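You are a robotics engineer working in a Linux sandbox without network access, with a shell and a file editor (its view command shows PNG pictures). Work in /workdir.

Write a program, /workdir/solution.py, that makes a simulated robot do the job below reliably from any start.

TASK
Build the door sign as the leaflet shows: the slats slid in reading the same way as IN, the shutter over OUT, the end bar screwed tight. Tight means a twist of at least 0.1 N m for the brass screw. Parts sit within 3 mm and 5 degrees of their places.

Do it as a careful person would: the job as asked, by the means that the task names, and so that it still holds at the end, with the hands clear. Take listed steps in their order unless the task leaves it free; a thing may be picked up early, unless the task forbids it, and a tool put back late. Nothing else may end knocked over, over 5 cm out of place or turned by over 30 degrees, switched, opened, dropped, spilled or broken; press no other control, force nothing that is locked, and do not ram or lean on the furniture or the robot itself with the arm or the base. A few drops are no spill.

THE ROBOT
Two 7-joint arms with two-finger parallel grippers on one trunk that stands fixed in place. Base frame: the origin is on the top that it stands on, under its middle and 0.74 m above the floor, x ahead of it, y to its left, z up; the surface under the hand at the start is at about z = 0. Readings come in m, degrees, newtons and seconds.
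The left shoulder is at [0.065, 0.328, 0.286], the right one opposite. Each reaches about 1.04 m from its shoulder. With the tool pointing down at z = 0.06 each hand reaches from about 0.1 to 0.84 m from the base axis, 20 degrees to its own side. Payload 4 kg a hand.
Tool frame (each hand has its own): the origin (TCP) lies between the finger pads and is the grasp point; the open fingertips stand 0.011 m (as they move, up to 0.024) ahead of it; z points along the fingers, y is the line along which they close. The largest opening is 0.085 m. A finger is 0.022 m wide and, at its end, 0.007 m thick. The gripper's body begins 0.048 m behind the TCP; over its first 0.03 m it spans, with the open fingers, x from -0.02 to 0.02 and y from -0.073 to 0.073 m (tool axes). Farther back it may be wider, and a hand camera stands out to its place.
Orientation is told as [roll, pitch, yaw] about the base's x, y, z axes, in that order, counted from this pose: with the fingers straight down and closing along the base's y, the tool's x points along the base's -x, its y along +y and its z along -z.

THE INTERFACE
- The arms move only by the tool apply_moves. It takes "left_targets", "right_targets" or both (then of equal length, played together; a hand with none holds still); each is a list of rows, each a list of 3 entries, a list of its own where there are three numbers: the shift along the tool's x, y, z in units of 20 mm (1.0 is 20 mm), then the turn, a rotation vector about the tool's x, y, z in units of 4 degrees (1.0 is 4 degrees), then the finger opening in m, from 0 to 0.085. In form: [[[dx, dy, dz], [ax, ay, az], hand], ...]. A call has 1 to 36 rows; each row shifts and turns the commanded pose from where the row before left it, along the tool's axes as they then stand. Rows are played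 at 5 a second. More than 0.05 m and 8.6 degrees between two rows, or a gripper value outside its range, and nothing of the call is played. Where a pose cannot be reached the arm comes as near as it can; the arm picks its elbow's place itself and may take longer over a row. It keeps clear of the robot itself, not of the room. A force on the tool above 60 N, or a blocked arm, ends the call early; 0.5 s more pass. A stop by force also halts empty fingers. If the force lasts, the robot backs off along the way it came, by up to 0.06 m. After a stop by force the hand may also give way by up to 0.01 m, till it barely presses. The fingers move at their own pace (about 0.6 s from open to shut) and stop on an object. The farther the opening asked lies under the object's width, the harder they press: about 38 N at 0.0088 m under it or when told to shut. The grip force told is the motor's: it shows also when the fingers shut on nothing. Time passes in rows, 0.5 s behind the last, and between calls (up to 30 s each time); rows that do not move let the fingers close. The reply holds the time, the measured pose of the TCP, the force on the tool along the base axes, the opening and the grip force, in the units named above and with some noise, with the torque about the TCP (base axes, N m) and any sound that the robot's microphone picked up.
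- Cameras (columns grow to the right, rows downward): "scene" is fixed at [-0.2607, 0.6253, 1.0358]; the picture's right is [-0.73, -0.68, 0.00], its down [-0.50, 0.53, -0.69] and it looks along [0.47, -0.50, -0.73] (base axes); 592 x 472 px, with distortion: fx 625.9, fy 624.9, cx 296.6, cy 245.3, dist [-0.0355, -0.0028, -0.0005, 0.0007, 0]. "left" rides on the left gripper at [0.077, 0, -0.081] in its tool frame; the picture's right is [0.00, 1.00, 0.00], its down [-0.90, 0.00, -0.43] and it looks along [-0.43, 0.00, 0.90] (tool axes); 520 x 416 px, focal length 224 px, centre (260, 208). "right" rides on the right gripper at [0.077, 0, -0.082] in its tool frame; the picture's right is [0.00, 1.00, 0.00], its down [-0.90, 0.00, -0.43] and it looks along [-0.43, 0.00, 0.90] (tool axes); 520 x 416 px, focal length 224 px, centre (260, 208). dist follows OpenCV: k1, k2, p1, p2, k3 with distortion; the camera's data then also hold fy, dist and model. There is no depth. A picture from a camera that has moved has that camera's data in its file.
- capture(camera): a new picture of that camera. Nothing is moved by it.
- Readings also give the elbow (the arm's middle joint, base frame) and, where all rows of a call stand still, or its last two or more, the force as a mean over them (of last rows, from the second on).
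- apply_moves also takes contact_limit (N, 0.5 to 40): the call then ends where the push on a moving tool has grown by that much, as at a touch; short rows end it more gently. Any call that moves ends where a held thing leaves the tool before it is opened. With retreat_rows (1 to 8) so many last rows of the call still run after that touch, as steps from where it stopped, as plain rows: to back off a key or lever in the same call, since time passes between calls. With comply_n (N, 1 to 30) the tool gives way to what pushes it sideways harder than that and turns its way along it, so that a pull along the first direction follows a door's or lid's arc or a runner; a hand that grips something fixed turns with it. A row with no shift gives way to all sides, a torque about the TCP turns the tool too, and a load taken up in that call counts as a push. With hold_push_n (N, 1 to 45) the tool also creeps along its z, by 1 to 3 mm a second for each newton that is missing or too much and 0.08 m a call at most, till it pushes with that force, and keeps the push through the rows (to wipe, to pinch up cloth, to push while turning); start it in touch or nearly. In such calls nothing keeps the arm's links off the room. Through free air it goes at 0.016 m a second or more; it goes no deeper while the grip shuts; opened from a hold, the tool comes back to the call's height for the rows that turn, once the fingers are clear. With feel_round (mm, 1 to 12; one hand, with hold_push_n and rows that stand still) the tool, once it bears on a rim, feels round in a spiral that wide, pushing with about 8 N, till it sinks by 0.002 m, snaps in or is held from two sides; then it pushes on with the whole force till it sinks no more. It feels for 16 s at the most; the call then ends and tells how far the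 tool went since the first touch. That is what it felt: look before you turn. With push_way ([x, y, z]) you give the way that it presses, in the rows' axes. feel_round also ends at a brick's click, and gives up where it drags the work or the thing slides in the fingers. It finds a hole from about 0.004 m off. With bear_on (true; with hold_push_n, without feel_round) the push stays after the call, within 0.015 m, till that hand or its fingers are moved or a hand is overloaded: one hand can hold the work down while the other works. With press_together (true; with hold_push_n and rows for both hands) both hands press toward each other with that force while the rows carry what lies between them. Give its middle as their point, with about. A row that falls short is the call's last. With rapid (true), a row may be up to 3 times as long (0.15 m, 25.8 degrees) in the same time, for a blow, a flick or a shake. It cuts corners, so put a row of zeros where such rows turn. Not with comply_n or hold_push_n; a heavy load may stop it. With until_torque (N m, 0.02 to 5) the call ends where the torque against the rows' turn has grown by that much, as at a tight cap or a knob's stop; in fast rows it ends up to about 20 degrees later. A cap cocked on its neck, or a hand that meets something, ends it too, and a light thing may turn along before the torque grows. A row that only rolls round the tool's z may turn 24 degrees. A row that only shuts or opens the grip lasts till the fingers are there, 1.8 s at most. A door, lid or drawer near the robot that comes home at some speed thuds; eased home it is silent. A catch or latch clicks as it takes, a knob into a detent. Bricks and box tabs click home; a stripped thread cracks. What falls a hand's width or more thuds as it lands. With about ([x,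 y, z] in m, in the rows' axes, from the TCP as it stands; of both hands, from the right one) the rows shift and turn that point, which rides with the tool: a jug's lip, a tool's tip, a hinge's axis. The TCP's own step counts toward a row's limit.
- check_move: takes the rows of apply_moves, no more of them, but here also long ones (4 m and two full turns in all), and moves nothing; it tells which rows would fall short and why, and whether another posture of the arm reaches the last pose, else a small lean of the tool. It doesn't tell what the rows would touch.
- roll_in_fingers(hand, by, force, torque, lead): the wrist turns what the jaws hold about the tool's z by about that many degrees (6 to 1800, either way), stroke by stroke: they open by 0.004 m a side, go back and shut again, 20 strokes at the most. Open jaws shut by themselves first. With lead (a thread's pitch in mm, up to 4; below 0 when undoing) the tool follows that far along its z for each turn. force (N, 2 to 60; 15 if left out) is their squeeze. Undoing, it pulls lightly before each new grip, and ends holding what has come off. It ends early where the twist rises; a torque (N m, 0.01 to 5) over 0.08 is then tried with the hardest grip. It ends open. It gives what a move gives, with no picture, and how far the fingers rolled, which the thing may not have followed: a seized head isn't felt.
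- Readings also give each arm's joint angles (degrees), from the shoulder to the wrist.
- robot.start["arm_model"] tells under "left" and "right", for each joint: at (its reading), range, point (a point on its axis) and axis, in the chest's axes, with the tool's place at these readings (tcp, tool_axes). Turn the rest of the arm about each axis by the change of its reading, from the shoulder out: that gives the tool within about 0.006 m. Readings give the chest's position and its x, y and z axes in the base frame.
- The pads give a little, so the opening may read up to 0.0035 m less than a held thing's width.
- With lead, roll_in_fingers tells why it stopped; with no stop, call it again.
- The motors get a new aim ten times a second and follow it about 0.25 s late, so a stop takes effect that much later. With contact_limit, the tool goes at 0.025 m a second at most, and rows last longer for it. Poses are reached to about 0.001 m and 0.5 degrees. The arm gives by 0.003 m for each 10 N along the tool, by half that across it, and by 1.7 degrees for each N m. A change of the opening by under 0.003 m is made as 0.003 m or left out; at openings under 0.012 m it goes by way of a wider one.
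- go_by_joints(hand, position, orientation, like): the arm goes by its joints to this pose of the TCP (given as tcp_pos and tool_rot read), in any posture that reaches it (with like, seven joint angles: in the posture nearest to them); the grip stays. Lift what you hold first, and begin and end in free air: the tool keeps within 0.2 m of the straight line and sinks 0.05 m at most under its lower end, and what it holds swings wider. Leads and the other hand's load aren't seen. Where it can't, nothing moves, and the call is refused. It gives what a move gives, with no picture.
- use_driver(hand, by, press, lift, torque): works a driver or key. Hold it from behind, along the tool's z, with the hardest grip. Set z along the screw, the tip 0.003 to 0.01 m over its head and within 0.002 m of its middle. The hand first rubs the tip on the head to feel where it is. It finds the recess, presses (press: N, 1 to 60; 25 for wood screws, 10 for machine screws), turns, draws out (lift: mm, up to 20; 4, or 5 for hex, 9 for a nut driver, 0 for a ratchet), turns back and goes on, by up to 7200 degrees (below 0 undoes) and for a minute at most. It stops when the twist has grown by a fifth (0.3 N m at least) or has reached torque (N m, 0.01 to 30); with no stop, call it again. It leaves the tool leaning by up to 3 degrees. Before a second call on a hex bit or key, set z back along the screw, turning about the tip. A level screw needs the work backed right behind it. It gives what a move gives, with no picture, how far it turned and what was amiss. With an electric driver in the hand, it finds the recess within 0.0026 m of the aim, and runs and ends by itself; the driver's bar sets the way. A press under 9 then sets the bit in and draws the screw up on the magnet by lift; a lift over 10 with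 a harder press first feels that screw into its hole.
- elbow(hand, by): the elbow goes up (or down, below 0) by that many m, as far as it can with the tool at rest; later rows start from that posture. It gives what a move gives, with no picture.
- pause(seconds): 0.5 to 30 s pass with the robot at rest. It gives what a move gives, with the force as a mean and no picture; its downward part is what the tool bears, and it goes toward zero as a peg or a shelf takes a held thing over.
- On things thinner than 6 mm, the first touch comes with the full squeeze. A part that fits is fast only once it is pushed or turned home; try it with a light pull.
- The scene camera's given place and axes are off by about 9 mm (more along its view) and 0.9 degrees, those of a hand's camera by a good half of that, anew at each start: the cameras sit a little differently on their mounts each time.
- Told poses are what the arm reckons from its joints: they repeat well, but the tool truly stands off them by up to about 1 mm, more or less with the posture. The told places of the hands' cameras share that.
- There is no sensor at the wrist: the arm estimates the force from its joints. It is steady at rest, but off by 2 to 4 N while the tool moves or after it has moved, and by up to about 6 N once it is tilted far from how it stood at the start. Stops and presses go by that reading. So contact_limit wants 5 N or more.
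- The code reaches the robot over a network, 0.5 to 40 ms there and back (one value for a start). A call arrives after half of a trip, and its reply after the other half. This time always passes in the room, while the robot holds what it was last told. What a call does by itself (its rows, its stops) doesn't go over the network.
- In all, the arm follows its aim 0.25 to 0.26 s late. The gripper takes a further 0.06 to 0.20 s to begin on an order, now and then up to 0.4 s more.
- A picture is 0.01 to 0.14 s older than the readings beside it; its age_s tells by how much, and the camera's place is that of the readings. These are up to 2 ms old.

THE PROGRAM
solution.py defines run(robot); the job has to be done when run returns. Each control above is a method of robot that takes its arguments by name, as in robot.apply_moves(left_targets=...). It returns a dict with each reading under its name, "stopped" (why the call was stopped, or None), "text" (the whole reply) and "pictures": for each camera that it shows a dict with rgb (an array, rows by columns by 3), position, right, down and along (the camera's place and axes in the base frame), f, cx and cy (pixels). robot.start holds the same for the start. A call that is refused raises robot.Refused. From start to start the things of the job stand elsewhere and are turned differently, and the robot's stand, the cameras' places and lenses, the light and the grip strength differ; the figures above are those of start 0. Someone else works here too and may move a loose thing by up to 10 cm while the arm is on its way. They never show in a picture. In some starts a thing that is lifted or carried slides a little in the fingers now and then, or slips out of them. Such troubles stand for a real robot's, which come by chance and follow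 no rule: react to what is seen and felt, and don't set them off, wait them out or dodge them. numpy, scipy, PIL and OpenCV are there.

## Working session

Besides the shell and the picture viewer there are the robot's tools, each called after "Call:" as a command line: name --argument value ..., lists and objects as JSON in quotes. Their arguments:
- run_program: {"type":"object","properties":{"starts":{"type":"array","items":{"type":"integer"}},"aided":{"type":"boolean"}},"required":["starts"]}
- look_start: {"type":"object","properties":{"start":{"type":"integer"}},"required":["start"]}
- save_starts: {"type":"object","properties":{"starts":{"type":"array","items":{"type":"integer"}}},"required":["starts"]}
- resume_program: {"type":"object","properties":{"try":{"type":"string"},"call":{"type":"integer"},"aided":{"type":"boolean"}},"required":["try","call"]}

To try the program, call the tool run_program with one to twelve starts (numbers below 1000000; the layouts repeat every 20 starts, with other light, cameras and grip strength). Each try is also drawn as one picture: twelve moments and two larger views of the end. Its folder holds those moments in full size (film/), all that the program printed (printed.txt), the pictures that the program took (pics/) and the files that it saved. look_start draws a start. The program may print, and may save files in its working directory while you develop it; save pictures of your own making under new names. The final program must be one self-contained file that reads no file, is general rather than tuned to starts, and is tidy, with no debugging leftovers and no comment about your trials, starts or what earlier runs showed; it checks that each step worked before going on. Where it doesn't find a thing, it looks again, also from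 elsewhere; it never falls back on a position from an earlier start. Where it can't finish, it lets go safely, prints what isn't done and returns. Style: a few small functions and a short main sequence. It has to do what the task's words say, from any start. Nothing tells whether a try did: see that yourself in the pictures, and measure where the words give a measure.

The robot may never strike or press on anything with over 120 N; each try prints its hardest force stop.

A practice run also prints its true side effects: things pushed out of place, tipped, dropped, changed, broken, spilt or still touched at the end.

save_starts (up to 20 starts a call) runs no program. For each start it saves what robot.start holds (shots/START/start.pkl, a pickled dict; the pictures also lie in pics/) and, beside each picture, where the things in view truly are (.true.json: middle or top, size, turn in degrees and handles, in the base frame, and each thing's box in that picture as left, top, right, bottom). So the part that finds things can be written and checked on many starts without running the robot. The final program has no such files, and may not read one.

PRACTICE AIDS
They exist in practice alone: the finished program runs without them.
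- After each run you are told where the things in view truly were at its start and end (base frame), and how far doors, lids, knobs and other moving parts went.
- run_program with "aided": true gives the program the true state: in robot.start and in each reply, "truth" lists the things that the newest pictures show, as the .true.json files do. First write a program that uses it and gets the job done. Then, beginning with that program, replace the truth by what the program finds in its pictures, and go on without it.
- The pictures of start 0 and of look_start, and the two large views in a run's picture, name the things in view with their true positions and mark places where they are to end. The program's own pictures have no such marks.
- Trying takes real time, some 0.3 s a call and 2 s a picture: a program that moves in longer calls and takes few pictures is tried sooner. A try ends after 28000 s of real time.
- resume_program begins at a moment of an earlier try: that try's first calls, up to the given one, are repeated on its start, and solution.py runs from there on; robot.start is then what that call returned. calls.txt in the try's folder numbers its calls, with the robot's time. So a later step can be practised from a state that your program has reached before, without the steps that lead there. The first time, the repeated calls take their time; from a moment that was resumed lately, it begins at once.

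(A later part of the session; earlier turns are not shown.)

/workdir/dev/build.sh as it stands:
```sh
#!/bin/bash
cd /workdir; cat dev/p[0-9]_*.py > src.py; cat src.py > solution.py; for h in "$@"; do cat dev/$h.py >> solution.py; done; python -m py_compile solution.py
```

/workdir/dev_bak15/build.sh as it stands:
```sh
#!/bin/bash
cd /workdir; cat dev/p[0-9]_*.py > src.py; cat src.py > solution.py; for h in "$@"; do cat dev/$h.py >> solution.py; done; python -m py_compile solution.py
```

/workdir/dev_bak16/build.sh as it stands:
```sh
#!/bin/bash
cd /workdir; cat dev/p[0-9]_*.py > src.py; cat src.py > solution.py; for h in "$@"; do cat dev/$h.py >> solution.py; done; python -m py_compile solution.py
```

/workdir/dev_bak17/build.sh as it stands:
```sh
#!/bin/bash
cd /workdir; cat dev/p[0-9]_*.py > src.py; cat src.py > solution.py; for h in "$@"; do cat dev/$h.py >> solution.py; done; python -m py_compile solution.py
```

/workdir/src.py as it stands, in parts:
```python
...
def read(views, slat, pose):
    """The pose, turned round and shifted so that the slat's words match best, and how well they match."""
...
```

```bash
cd /workdir; dev/build.sh; cmp src.py solution.py && echo same; wc -l solution.py; python3 -c "import ast;ast.parse(open('solution.py').read())"; grep -n "open(\|pickle\|truth\|import " solution.py
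```

```text
same
1502 solution.py
7:from collections import namedtuple
8:from contextlib import suppress
9:from itertools import product
11:import cv2
12:import numpy as np
13:from scipy.optimize import least_squares
14:from scipy.spatial.transform import Rotation
```

```bash
cd /workdir; grep -n -i "trial\|start [0-9]\|earlier run\|debug\|todo\|print(" solution.py; python3 -m pyflakes solution.py 2>&1 | head; sed -n 1,60p solution.py; tail -90 solution.py
```

```text
63:def footprint(pose):
600:            trial, mount = changed(change)
601:            return np.concatenate([(view.project(moved(trial, points), mount) * normals).sum(1) + 0.6 * np.tanh(change[5]) - seen
1000:                thing.pose = footprint(arm.pose @ arm.held)
1097:        return footprint(pose) @ frame(-0.02) @ pointing() if thing.name == "screw" else pose
1179:                board.pose = footprint(arm.pose @ arm.held)
1192:                print(f"The {arm.side} arm stays where it is: {reason}.")
1283:    bar.pose = footprint(arm.pose @ arm.held)
1501:        print(f"Stopped: {reason}. Not done:", ", ".join(what for what, _ in steps))
python3.13: No module named pyflakes
"""Builds the door sign: two slats, the shutter, the end bar and its screw.

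Everything is found with the hand cameras and looked at again just before it is touched. A part that was moved,
has slipped or has fallen is searched for and taken anew. Poses are 4 x 4 matrices in the base frame; lengths are
in metres (in millimetres for `block` and `rod`) and angles in degrees.
"""
from collections import namedtuple
from contextlib import suppress
from itertools import product

import cv2
import numpy as np
from scipy.optimize import least_squares
from scipy.spatial.transform import Rotation

UPPER_ARM, FOREARM, HAND, SHOULDER_Z = 0.4208, 0.3143, 0.310, 0.286

# The board's frame: x runs as the words read, from the closed end to the mouth; z = 0 is the bench.
TRACK, CLOSED_END, MOUTH, HOLE = 0.03575, -0.0993, 0.060, 0.070
POCKET_FLOOR, FACE, BAR_TOP, SLAT_TOP = 0.0103, 0.016, 0.026, 0.027
# The screwdriver is worked to and fro by so many degrees each way.
SWING = 48


class Unfinished(Exception):
    """The job cannot go on."""


def frame(x=0.0, y=0.0, z=0.0, yaw=0.0):
    """A level pose as a 4 x 4 matrix."""
    c, s = np.cos(np.radians(yaw)), np.sin(np.radians(yaw))
    return np.array([[c, -s, 0, x], [s, c, 0, y], [0, 0, 1, z], [0, 0, 0, 1.0]])


def pitch(angle):
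    """A turn about y that dips the x axis."""
    c, s = np.cos(np.radians(angle)), np.sin(np.radians(angle))
    return np.array([[c, 0, s, 0], [0, 1, 0, 0], [-s, 0, c, 0], [0, 0, 0, 1.0]])


def pointing(lean=0.0):
    """The tool pointing down with its camera on the +x side, the fingers leaning that way."""
    return pitch(-lean) @ np.diag([1.0, -1.0, -1.0, 1.0])


def moved(pose, points):
    """The points carried by a pose, or by each of a stack of poses."""
    return np.asarray(points) @ pose[..., :3, :3].swapaxes(-1, -2) + (pose[:, None, :3, 3] if pose.ndim > 2 else pose[:3, 3])


def wrap(angle):
    return (angle + 180) % 360 - 180


def bearing(vector):
    return np.degrees(np.arctan2(vector[1], vector[0]))


def heading(pose):
    return bearing(pose[:2, 0])
def stroke(hands, arm, axis):
    """Gives the screw a quarter turn; True once it is so tight that it takes the board along, which needs 0.2 N m."""
    def tool(height, turn):
        return arm.tool_for(axis @ frame(0, 0, height, turn) @ DRIVER_STANDING)

    before, tight, twists = heading(hands.board.pose), False, [0.0]
    arm.slide(tool(0.037, SWING), 0.005)
    arm.slide(tool(0.024, SWING), 0.001, contact_limit=8)
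    height = max((arm.pose @ arm.held @ DRIVER_LYING)[2, 3] - 0.0028, 0.0245)
    for turn in range(SWING - 8, -SWING - 1, -8):
        arm.play([tool(height, turn + 4), tool(height, turn)])
        if arm.stopped or not hands.follow([hands.look(arm)]):
            break
        twists.append(arm.reply[arm.side + "_moment"][2])
        tight = wrap(before - heading(hands.board.pose)) > 6 or np.mean(twists[-2:]) > 0.65
        if tight:
            break
    arm.play([tool(height + 0.001, turn + 3), tool(height + 0.003, turn + 5)])
    arm.slide(tool(0.042, turn + 5), 0.003)
    return tight


def drive(hands, arm, place):
    """Works the screwdriver, looking at its tip and at the screw's head before each stroke; tells whether the screw got tight."""
    for _ in range(8):
        if not gauge_tip(hands, arm, place):
            break
        axis = frame(*moved(hands.board.pose, [HOLE, 0, 0]), heading(arm.aim) - SWING)
        arm.slide(arm.lifted(arm.aim, 0.042), 0.01)
        arm.slide(arm.tool_for(axis @ frame(0, 0, 0.042, SWING) @ frame(0, 0.015) @ DRIVER_STANDING), 0.02)
        view = hands.look(arm)
        if hands.dropped(arm) or not hands.follow([view]):
            break
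        head = dark_spot(view, frame(*moved(hands.board.pose, [HOLE, 0, 0.028]), heading(axis)), 0.0052, "cold light")
        if head is None:
            break
        if stroke(hands, arm, head @ frame(z=-0.028)):
            return True
    return False


def tighten(hands, driver):
    ways = [[frame(0.14, 0.02, 0, yaw + SWING), *(frame(HOLE, 0, 0.03, yaw + turn) for turn in range(-SWING, SWING + 1, 16))]
            for yaw in range(0, 360, 15)]
    for _ in range(6):
        arm, place = hands.fetch(driver, np.array(ways) @ DRIVER_STANDING @ DRIVER_GRIP)
        tight = drive(hands, arm, place)
        if arm.load and not hands.dropped(arm):
            hands.lay(arm, driver.pose)
            hands.put_aside(arm)
        if sees_head(hands) and tight and abs(hands.feel(0.037) - 0.03) < 0.0015:
            return
    raise Unfinished("the screw does not get tight")


def put_back(hands, thing):
    for _ in range(8):
        effort, arm, grip, home = hands.shift(thing, [thing.home])
        if effort > 6:
            break
        if alike(thing.pose, home):
            if hands.approach(arm, thing, grip):
                return
        elif hands.pick(arm, thing, grip):
            hands.lay(arm, home)
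            hands.put_aside(arm)
    raise Unfinished("the " + thing.name + " is not back in its place")


def run(robot):
    hands = Hands(robot)
    _, name, hours, shutter, bar, screw, driver = hands.things
    steps = [("find the parts", hands.survey),
             ("make room at the board's mouth", hands.clear_lane),
             ("slide in the name slat", lambda: slide_in(hands, name, TRACK)),
             ("slide in the hours slat", lambda: slide_in(hands, hours, 0.0)),
             ("slide the shutter over OUT", lambda: slide_in(hands, shutter, -TRACK)),
             ("set the end bar", lambda: set_bar(hands, bar)),
             ("put in the screw", lambda: stand_screw(hands, screw)),
             ("run the screw down", lambda: roll_down(hands)),
             ("tighten the screw", lambda: tighten(hands, driver)),
             ("make sure that the shutter still covers OUT", lambda: push_home(hands, shutter, -TRACK, 0.012)),
             ("put the screwdriver back", lambda: put_back(hands, driver))]
    try:
        while steps:
            steps[0][1]()
            steps.pop(0)
    except (Unfinished, robot.Refused) as reason:
        print(f"Stopped: {reason}. Not done:", ", ".join(what for what, _ in steps))
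    hands.withdraw()
```

Call:
run_program --starts '[220,222,223,224,226,227,229,230,237,238,221,235]' --aided false

```text
start 220: the program ran to its end; ended at 1067 s after 662 calls; force stops 0; side effects: none; picture: runs/078_start220/film.png
truly, at the start (base frame, m): door sign board middle [0.21, 0.083, 0.012], turned -88.0 degrees; name slat middle [0.468, 0.16, 0.006], turned -90.0 degrees; hours slat middle [0.373, 0.062, 0.006], turned 118.0 degrees; shutter middle [0.34, -0.152, 0.011], turned 117.0 degrees; end bar middle [0.478, -0.025, 0.008], turned 7.0 degrees; brass screw middle [0.382, 0.208, 0.004], turned 147.0 degrees; screw holder middle [0.418, -0.135, 0.009], turned -90.0 degrees; leaflet middle [0.632, 0.07, 0.133], turned -90.0 degrees; letter c middle [0.441, 0.401, 0.008], turned -104.0 degrees; letter e middle [0.433, 0.48, 0.008], turned -84.0 degrees; letter i middle [0.441, 0.56, 0.008], turned -110.0 degrees; insulating tape middle [0.66, 0.51, 0.01], turned 90.0 degrees; letter a middle [0.433, 0.64, 0.008], turned -80.0 degrees; cross screwdriver middle [0.218, 0.29, 0.015], turned -156.0 degrees
truly, at the end (base frame, m): door sign board middle [0.248, 0.026, 0.012], turned -103.0 degrees; name slat middle [0.287, 0.037, 0.022], turned -103.0 degrees; hours slat middle [0.252, 0.045, 0.022], turned -103.0 degrees; shutter middle [0.226, 0.093, 0.027], turned 77.0 degrees; end bar middle [0.232, -0.043, 0.018], turned -103.0 degrees; brass screw middle [0.232, -0.043, 0.017], turned -84.0 degrees; cross screwdriver middle [0.217, 0.29, 0.008], turned -156.0 degrees; name board middle [0.298, 0.68, 0.013], turned -90.0 degrees

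start 222: the program ran to its end; ended at 161 s after 103 calls; force stops 0; side effects: none; picture: runs/078_start222/film.png
truly, at the start (base frame, m): door sign board middle [0.196, 0.098, 0.012], turned 43.0 degrees; name slat middle [0.377, -0.029, 0.006], turned -132.0 degrees; hours slat middle [0.328, 0.067, 0.006], turned -146.0 degrees; shutter middle [0.08, -0.117, 0.011], turned -76.0 degrees; end bar middle [0.204, -0.158, 0.008], turned -121.0 degrees; brass screw middle [0.008, -0.08, 0.004], turned 68.0 degrees; leaflet middle [0.425, -0.185, 0.133], turned -135.0 degrees; cross screwdriver middle [0.351, 0.273, 0.015], turned 121.0 degrees; letter c middle [0.525, 0.183, 0.008], turned -149.0 degrees; letter e middle [0.575, 0.245, 0.008], turned -129.0 degrees; letter i middle [0.637, 0.296, 0.008], turned -155.0 degrees; letter a middle [0.688, 0.358, 0.008], turned -125.0 degrees; name board middle [0.621, 0.482, 0.013], turned -135.0 degrees; screw holder middle [0.129, -0.179, 0.009], turned -135.0 degrees; letter m middle [0.75, 0.409, 0.008], turned -140.0 degrees; insulating tape middle [0.757, 0.106, 0.01], turned 45.0 degrees
truly, at the end (base frame, m): door sign board middle [0.158, 0.181, 0.012], turned 42.0 degrees; name slat middle [0.377, -0.029, 0.006], turned -132.0 degrees; hours slat middle [0.328, 0.067, 0.006], turned -146.0 degrees; shutter middle [0.08, -0.117, 0.011], turned -76.0 degrees; end bar middle [0.204, -0.158, 0.008], turned -121.0 degrees; brass screw middle [0.008, -0.08, 0.004], turned 68.0 degrees; mug middle [0.17, -0.467, 0.048], turned 85.0 degrees; screw holder middle [0.129, -0.179, 0.009], turned -135.0 degrees
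Stopped: the left camera does not agree with the board. Not done: find the parts, make room at the board's mouth, slide in the name slat, slide in the hours slat, slide the shutter over OUT, set the end bar, put in the screw, run the screw down, tighten the screw, make sure that the shutter still covers OUT, put the screwdriver back

start 223: the program ran to its end; ended at 968 s after 576 calls; force stops 0; side effects: none; picture: runs/078_start223/film.png
truly, at the start (base frame, m): door sign board middle [0.171, 0.112, 0.012], turned -99.0 degrees; name slat middle [0.422, 0.196, 0.006], turned -89.0 degrees; hours slat middle [0.323, 0.124, 0.006], turned -89.0 degrees; shutter middle [0.401, -0.046, 0.011], turned 158.0 degrees; end bar middle [0.282, -0.24, 0.008], turned -100.0 degrees; brass screw middle [0.324, -0.079, 0.004], turned -169.0 degrees; leaflet middle [0.57, 0.134, 0.133], turned -92.0 degrees; screw holder middle [0.368, -0.135, 0.009], turned -90.0 degrees; letter c middle [0.391, 0.401, 0.008], turned -104.0 degrees; mug middle [0.6, -0.31, 0.048], turned 130.0 degrees; letter e middle [0.383, 0.48, 0.008], turned -84.0 degrees; cross screwdriver middle [0.227, 0.342, 0.015], turned 176.0 degrees; insulating tape middle [0.61, 0.51, 0.01], turned 90.0 degrees; letter i middle [0.391, 0.56, 0.008], turned -110.0 degrees
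truly, at the end (base frame, m): door sign board middle [0.188, 0.136, 0.012], turned -109.0 degrees; name slat middle [0.228, 0.144, 0.022], turned -109.0 degrees; hours slat middle [0.194, 0.155, 0.022], turned -109.0 degrees; shutter middle [0.173, 0.205, 0.027], turned 71.0 degrees; end bar middle [0.164, 0.07, 0.018], turned -109.0 degrees; brass screw middle [0.165, 0.07, 0.017], turned 144.0 degrees; cross screwdriver middle [0.227, 0.342, 0.015], turned 177.0 degrees; name board middle [0.248, 0.68, 0.013], turned -90.0 degrees; letter e middle [0.383, 0.48, 0.008], turned -84.0 degrees; letter i middle [0.391, 0.56, 0.008], turned -110.0 degrees; letter c middle [0.391, 0.401, 0.008], turned -104.0 degrees; letter a middle [0.383, 0.64, 0.008], turned -80.0 degrees

start 224: the program ran to its end; ended at 911 s after 524 calls; force stops 0; side effects: none; picture: runs/078_start224/film.png
truly, at the start (base frame, m): door sign board middle [0.248, 0.119, 0.012], turned -105.0 degrees; name slat middle [0.471, 0.143, 0.006], turned -94.0 degrees; hours slat middle [0.38, 0.181, 0.006], turned -87.0 degrees; shutter middle [0.264, -0.073, 0.011], turned 113.0 degrees; end bar middle [0.365, -0.112, 0.008], turned -177.0 degrees; brass screw middle [0.352, -0.223, 0.004], turned 44.0 degrees; screw holder middle [0.418, -0.135, 0.009], turned -90.0 degrees; leaflet middle [0.626, 0.01, 0.133], turned -91.0 degrees; letter c middle [0.441, 0.401, 0.008], turned -104.0 degrees; letter e middle [0.433, 0.48, 0.008], turned -84.0 degrees; cross screwdriver middle [0.234, 0.342, 0.015], turned -144.0 degrees; mug middle [0.65, -0.31, 0.048], turned 130.0 degrees; letter i middle [0.441, 0.56, 0.008], turned -110.0 degrees; insulating tape middle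 [0.66, 0.51, 0.01], turned 90.0 degrees; letter a middle [0.433, 0.64, 0.008], turned -80.0 degrees
truly, at the end (base frame, m): door sign board middle [0.223, 0.132, 0.012], turned -115.0 degrees; name slat middle [0.263, 0.135, 0.022], turned -115.0 degrees; hours slat middle [0.231, 0.15, 0.022], turned -114.0 degrees; shutter middle [0.215, 0.202, 0.027], turned 65.0 degrees; end bar middle [0.194, 0.068, 0.018], turned -115.0 degrees; brass screw middle [0.194, 0.068, 0.017], turned 173.0 degrees; cross screwdriver middle [0.233, 0.343, 0.015], turned -145.0 degrees

start 226: the program ran to its end; ended at 1231 s after 742 calls; force stops 0; side effects: none; picture: runs/078_start226/film.png
truly, at the start (base frame, m): door sign board middle [0.246, 0.087, 0.012], turned -43.0 degrees; name slat middle [0.494, 0.086, 0.006], turned -97.0 degrees; hours slat middle [0.412, 0.172, 0.006], turned -90.0 degrees; shutter middle [0.241, -0.11, 0.011], turned 95.0 degrees; end bar middle [0.421, -0.001, 0.008], turned -173.0 degrees; brass screw middle [0.49, -0.159, 0.004], turned 61.0 degrees; letter c middle [0.441, 0.401, 0.008], turned -104.0 degrees; letter e middle [0.433, 0.48, 0.008], turned -84.0 degrees; cross screwdriver middle [0.237, 0.31, 0.015], turned -168.0 degrees; screw holder middle [0.418, -0.135, 0.009], turned -90.0 degrees; leaflet middle [0.632, 0.07, 0.133], turned -90.0 degrees; letter i middle [0.441, 0.56, 0.008], turned -110.0 degrees; insulating tape middle [0.66, 0.51, 0.01], turned 90.0 degrees; letter a middle [0.433, 0.64, 0.008], turned -80.0 degrees
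truly, at the end (base frame, m): door sign board middle [0.256, 0.097, 0.012], turned -69.0 degrees; name slat middle [0.283, 0.128, 0.022], turned -69.0 degrees; hours slat middle [0.25, 0.115, 0.022], turned -69.0 degrees; shutter middle [0.201, 0.141, 0.027], turned 111.0 degrees; end bar middle [0.281, 0.031, 0.018], turned 110.0 degrees; brass screw middle [0.281, 0.031, 0.017], turned -170.0 degrees; cross screwdriver middle [0.236, 0.311, 0.015], turned -169.0 degrees; name board middle [0.298, 0.68, 0.013], turned -90.0 degrees

start 227: the program ran to its end; ended at 1174 s after 725 calls; force stops 0; side effects: none; picture: runs/078_start227/film.png
truly, at the start (base frame, m): door sign board middle [0.194, 0.005, 0.012], turned -113.0 degrees; name slat middle [0.408, 0.035, 0.006], turned -92.0 degrees; hours slat middle [0.355, -0.053, 0.006], turned -90.0 degrees; shutter middle [0.463, -0.299, 0.011], turned -94.0 degrees; end bar middle [0.159, -0.2, 0.008], turned 15.0 degrees; brass screw middle [0.329, -0.178, 0.004], turned 157.0 degrees; screw holder middle [0.368, -0.235, 0.009], turned -90.0 degrees; mug middle [0.6, -0.41, 0.048], turned 130.0 degrees; leaflet middle [0.582, -0.03, 0.133], turned -90.0 degrees; cross screwdriver middle [0.231, 0.215, 0.015], turned 158.0 degrees; letter c middle [0.391, 0.301, 0.008], turned -104.0 degrees; letter e middle [0.383, 0.38, 0.008], turned -84.0 degrees
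truly, at the end (base frame, m): door sign board middle [0.206, 0.03, 0.012], turned -77.0 degrees; name slat middle [0.236, 0.057, 0.022], turned -77.0 degrees; hours slat middle [0.201, 0.047, 0.022], turned -77.0 degrees; shutter middle [0.157, 0.08, 0.027], turned 103.0 degrees; name board middle [0.248, 0.58, 0.013], turned -90.0 degrees; cross screwdriver middle [0.23, 0.216, 0.015], turned 156.0 degrees; letter e middle [0.383, 0.38, 0.008], turned -84.0 degrees

start 229: the program ran to its end; ended at 1221 s after 777 calls; force stops 0; side effects: none; picture: runs/078_start229/film.png
truly, at the start (base frame, m): door sign board middle [0.2, 0.006, 0.012], turned 59.0 degrees; name slat middle [0.465, 0.142, 0.006], turned 104.0 degrees; hours slat middle [0.383, 0.068, 0.006], turned -89.0 degrees; shutter middle [0.28, -0.307, 0.011], turned 117.0 degrees; end bar middle [0.48, -0.132, 0.008], turned 12.0 degrees; brass screw middle [0.442, 0.002, 0.004], turned 28.0 degrees; leaflet middle [0.632, 0.02, 0.133], turned -90.0 degrees; screw holder middle [0.418, -0.185, 0.009], turned -90.0 degrees; cross screwdriver middle [0.295, 0.234, 0.015], turned 180.0 degrees; letter c middle [0.441, 0.351, 0.008], turned -104.0 degrees; letter e middle [0.433, 0.43, 0.008], turned -84.0 degrees; mug middle [0.65, -0.36, 0.048], turned 130.0 degrees
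truly, at the end (base frame, m): door sign board middle [0.184, 0.007, 0.012], turned 36.0 degrees; name slat middle [0.147, 0.024, 0.022], turned 36.0 degrees; hours slat middle [0.169, -0.004, 0.022], turned 37.0 degrees; shutter middle [0.156, -0.058, 0.027], turned 36.0 degrees; end bar middle [0.24, 0.048, 0.018], turned -144.0 degrees; brass screw middle [0.24, 0.048, 0.017], turned -65.0 degrees; name board middle [0.298, 0.63, 0.013], turned -90.0 degrees

start 230: the program ran to its end; ended at 1290 s after 842 calls; force stops 0; side effects: none; picture: runs/078_start230/film.png
truly, at the start (base frame, m): door sign board middle [0.216, 0.128, 0.012], turned 91.0 degrees; name slat middle [0.435, 0.146, 0.006], turned -86.0 degrees; hours slat middle [0.37, 0.138, 0.006], turned -84.0 degrees; shutter middle [0.269, -0.05, 0.011], turned -139.0 degrees; end bar middle [0.385, -0.08, 0.008], turned 98.0 degrees; brass screw middle [0.423, 0.009, 0.004], turned -145.0 degrees; leaflet middle [0.582, 0.07, 0.133], turned -90.0 degrees; insulating tape middle [0.61, 0.51, 0.01], turned 90.0 degrees; letter c middle [0.391, 0.401, 0.008], turned -104.0 degrees; screw holder middle [0.368, -0.135, 0.009], turned -90.0 degrees; letter e middle [0.383, 0.48, 0.008], turned -84.0 degrees; cross screwdriver middle [0.32, 0.297, 0.015], turned 179.0 degrees; letter i middle [0.391, 0.56, 0.008], turned -110.0 degrees; mug middle [0.6, -0.31, 0.048], turned 130.0 degrees; steel parts dish middle [0.59, 0.68, 0.021], turned 90.0 degrees; letter a middle [0.383, 0.64, 0.008], turned -80.0 degrees
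truly, at the end (base frame, m): door sign board middle [0.19, 0.092, 0.012], turned 23.0 degrees; hours slat middle [0.171, 0.084, 0.022], turned 23.0 degrees; end bar middle [0.255, 0.119, 0.018], turned -157.0 degrees; brass screw middle [0.254, 0.119, 0.017], turned 110.0 degrees; name board middle [0.248, 0.68, 0.013], turned -90.0 degrees; cross screwdriver middle [0.321, 0.298, 0.008], turned 179.0 degrees; letter c middle [0.391, 0.401, 0.008], turned -104.0 degrees

start 237: the program ran to its end; ended at 1022 s after 601 calls; force stops 0; side effects: none; picture: runs/078_start237/film.png
truly, at the start (base frame, m): door sign board middle [0.213, 0.015, 0.012], turned 95.0 degrees; name slat middle [0.412, 0.131, 0.006], turned -94.0 degrees; hours slat middle [0.336, 0.038, 0.006], turned -92.0 degrees; shutter middle [0.485, -0.266, 0.011], turned -92.0 degrees; end bar middle [0.422, -0.041, 0.008], turned -178.0 degrees; brass screw middle [0.19, -0.214, 0.004], turned -155.0 degrees; leaflet middle [0.565, 0.086, 0.133], turned -86.0 degrees; letter c middle [0.391, 0.351, 0.008], turned -104.0 degrees; cross screwdriver middle [0.278, 0.261, 0.015], turned 177.0 degrees; screw holder middle [0.368, -0.185, 0.009], turned -90.0 degrees; letter e middle [0.383, 0.43, 0.008], turned -84.0 degrees; insulating tape middle [0.61, 0.46, 0.01], turned 90.0 degrees; letter i middle [0.391, 0.51, 0.008], turned -110.0 degrees; mug middle [0.6, -0.36, 0.048], turned 130.0 degrees
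truly, at the end (base frame, m): door sign board middle [0.163, -0.003, 0.012], turned 40.0 degrees; name slat middle [0.124, 0.011, 0.022], turned 40.0 degrees; hours slat middle [0.148, -0.016, 0.022], turned 40.0 degrees; shutter middle [0.139, -0.069, 0.027], turned -140.0 degrees; end bar middle [0.216, 0.042, 0.018], turned -140.0 degrees; brass screw middle [0.216, 0.042, 0.017], turned 41.0 degrees; name board middle [0.248, 0.63, 0.013], turned -90.0 degrees; letter e middle [0.383, 0.43, 0.008], turned -84.0 degrees; cross screwdriver middle [0.279, 0.262, 0.015], turned 178.0 degrees

start 238: the program ran to its end; ended at 1089 s after 641 calls; force stops 0; side effects: none; picture: runs/078_start238/film.png
truly, at the start (base frame, m): door sign board middle [0.179, 0.124, 0.012], turned 85.0 degrees; name slat middle [0.448, 0.158, 0.006], turned -126.0 degrees; hours slat middle [0.315, -0.001, 0.006], turned -78.0 degrees; shutter middle [0.453, -0.221, 0.011], turned 106.0 degrees; end bar middle [0.463, -0.026, 0.008], turned -175.0 degrees; brass screw middle [0.336, -0.193, 0.004], turned -100.0 degrees; screw holder middle [0.418, -0.135, 0.009], turned -90.0 degrees; letter c middle [0.441, 0.401, 0.008], turned -104.0 degrees; cross screwdriver middle [0.32, 0.295, 0.015], turned 176.0 degrees; leaflet middle [0.632, 0.07, 0.133], turned -90.0 degrees; letter e middle [0.433, 0.48, 0.008], turned -84.0 degrees; letter i middle [0.441, 0.56, 0.008], turned -110.0 degrees; mug middle [0.65, -0.31, 0.048], turned 130.0 degrees; insulating tape middle [0.66, 0.51, 0.01], turned 90.0 degrees; letter a middle [0.433, 0.64, 0.008], turned -80.0 degrees
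truly, at the end (base frame, m): door sign board middle [0.146, 0.115, 0.012], turned 13.0 degrees; name slat middle [0.118, 0.146, 0.022], turned 13.0 degrees; hours slat middle [0.126, 0.11, 0.022], turned 13.0 degrees; shutter middle [0.096, 0.066, 0.027], turned 14.0 degrees; end bar middle [0.215, 0.131, 0.018], turned -167.0 degrees; brass screw middle [0.214, 0.131, 0.017], turned 30.0 degrees; name board middle [0.298, 0.68, 0.013], turned -90.0 degrees; cross screwdriver middle [0.321, 0.295, 0.015], turned 176.0 degrees

start 221: the program ran to its end; ended at 882 s after 523 calls; force stops 0; side effects: none; picture: runs/078_start221/film.png
truly, at the start (base frame, m): door sign board middle [0.156, -0.572, 0.012], turned 113.0 degrees; name slat middle [0.436, -0.446, 0.006], turned -104.0 degrees; hours slat middle [0.306, -0.578, 0.006], turned -83.0 degrees; shutter middle [0.432, -0.586, 0.011], turned -5.0 degrees; end bar middle [0.325, -0.424, 0.008], turned 134.0 degrees; brass screw middle [0.398, -0.844, 0.004], turned -90.0 degrees; screw holder middle [0.418, -0.735, 0.009], turned -90.0 degrees; letter i middle [0.441, -0.04, 0.008], turned -110.0 degrees; letter e middle [0.433, -0.12, 0.008], turned -84.0 degrees; letter a middle [0.433, 0.04, 0.008], turned -80.0 degrees; name board middle [0.298, 0.08, 0.013], turned -90.0 degrees; letter c middle [0.441, -0.199, 0.008], turned -104.0 degrees; letter m middle [0.441, 0.12, 0.008], turned -95.0 degrees; cross screwdriver middle [0.338, -0.293, 0.015], turned 162.0 degrees; letter s middle [0.433, 0.2, 0.008], turned -75.0 degrees; insulating tape middle [0.66, -0.09, 0.01], turned 90.0 degrees
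truly, at the end (base frame, m): door sign board middle [0.132, -0.588, 0.012], turned 11.0 degrees; name slat middle [0.106, -0.556, 0.022], turned 11.0 degrees; hours slat middle [0.114, -0.591, 0.022], turned 11.0 degrees; shutter middle [0.08, -0.635, 0.027], turned -169.0 degrees; end bar middle [0.201, -0.574, 0.018], turned 11.0 degrees

start 235: the program ran to its end; ended at 943 s after 533 calls; force stops 0; side effects: none; picture: runs/078_start235/film.png
truly, at the start (base frame, m): door sign board middle [0.224, 0.078, 0.012], turned 8.0 degrees; name slat middle [0.478, 0.155, 0.006], turned -92.0 degrees; hours slat middle [0.41, 0.179, 0.006], turned -85.0 degrees; shutter middle [0.2, -0.054, 0.011], turned 170.0 degrees; end bar middle [0.245, -0.205, 0.008], turned 26.0 degrees; brass screw middle [0.317, -0.045, 0.004], turned 71.0 degrees; screw holder middle [0.418, -0.135, 0.009], turned -90.0 degrees; letter c middle [0.441, 0.401, 0.008], turned -104.0 degrees; leaflet middle [0.621, 0.034, 0.133], turned -89.0 degrees; letter e middle [0.433, 0.48, 0.008], turned -84.0 degrees; cross screwdriver middle [0.271, 0.269, 0.015], turned -155.0 degrees; letter i middle [0.441, 0.56, 0.008], turned -110.0 degrees; insulating tape middle [0.66, 0.51, 0.01], turned 90.0 degrees
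truly, at the end (base frame, m): door sign board middle [0.221, 0.095, 0.012], turned -5.0 degrees; name slat middle [0.204, 0.132, 0.022], turned -5.0 degrees; hours slat middle [0.2, 0.096, 0.022], turned -5.0 degrees; shutter middle [0.157, 0.064, 0.027], turned 175.0 degrees; end bar middle [0.291, 0.088, 0.018], turned -5.0 degrees; brass screw middle [0.29, 0.088, 0.017], turned 101.0 degrees; name board middle [0.298, 0.68, 0.013], turned -90.0 degrees; cross screwdriver middle [0.272, 0.27, 0.015], turned -155.0 degrees
```

```bash
cd /workdir; ls runs/078_start222 runs/078_start222/pics | head -80; cat runs/078_start222/calls.txt | cut -c1-150 | tail -60
```

```text
runs/078_start222:
calls.txt
film
film.png
pics
printed.txt
solution.py

runs/078_start222/pics:
000_left.json
000_left.png
000_right.json
000_right.png
000_scene.json
000_scene.png
006_left.json
006_left.png
009_left.json
009_left.png
013_left.json
013_left.png
015_right.json
015_right.png
018_right.json
018_right.png
022_right.json
022_right.png
044_left.json
044_left.png
048_left.json
048_left.png
053_left.json
053_left.png
061_left.json
061_left.png
066_left.json
066_left.png
070_left.json
070_left.png
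073_left.json
073_left.png
078_left.json
078_left.png
088_left.json
088_left.png
093_left.json
093_left.png
098_left.json
098_left.png
101_left.json
101_left.png
106_left.json
106_left.png
114_left.json
114_left.png
118_left.json
118_left.png
44 72.8 s apply_moves
45 74.4 s elbow
46 76.5 s apply_moves
47 77.6 s elbow
48 78.5 s apply_moves
49 78.5 s capture
50 79.8 s apply_moves
51 81.9 s apply_moves
52 83.4 s apply_moves
53 83.4 s capture
54 89.2 s apply_moves
55 89.9 s apply_moves
56 89.9 s capture
57 92.0 s apply_moves
58 93.9 s apply_moves
59 93.9 s capture
60 96.1 s apply_moves
61 98.2 s apply_moves
62 99.1 s apply_moves
63 99.1 s capture
64 100.2 s apply_moves
65 102.3 s apply_moves
66 103.4 s elbow
67 104.3 s apply_moves
68 105.5 s elbow
69 107.6 s apply_moves
70 108.7 s elbow
71 108.7 s capture
72 111.2 s apply_moves
73 113.1 s apply_moves
74 114.6 s apply_moves
75 114.6 s capture
76 119.3 s go_by_joints
77 121.4 s apply_moves
78 122.1 s apply_moves
79 122.1 s capture
80 124.2 s apply_moves
81 126.2 s apply_moves
82 126.2 s capture
83 128.3 s apply_moves
84 130.4 s apply_moves
85 131.3 s apply_moves
86 131.3 s capture
87 132.4 s apply_moves
88 134.5 s apply_moves
89 135.6 s elbow
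90 137.7 s apply_moves
91 139.3 s elbow
92 140.2 s apply_moves
93 140.2 s capture
94 142.8 s apply_moves
95 144.7 s apply_moves
96 144.7 s capture
97 150.8 s apply_moves
98 152.5 s apply_moves
99 153.8 s apply_moves
100 155.9 s apply_moves
101 158.1 s apply_moves
102 160.2 s apply_moves
103 160.8 s apply_moves
```

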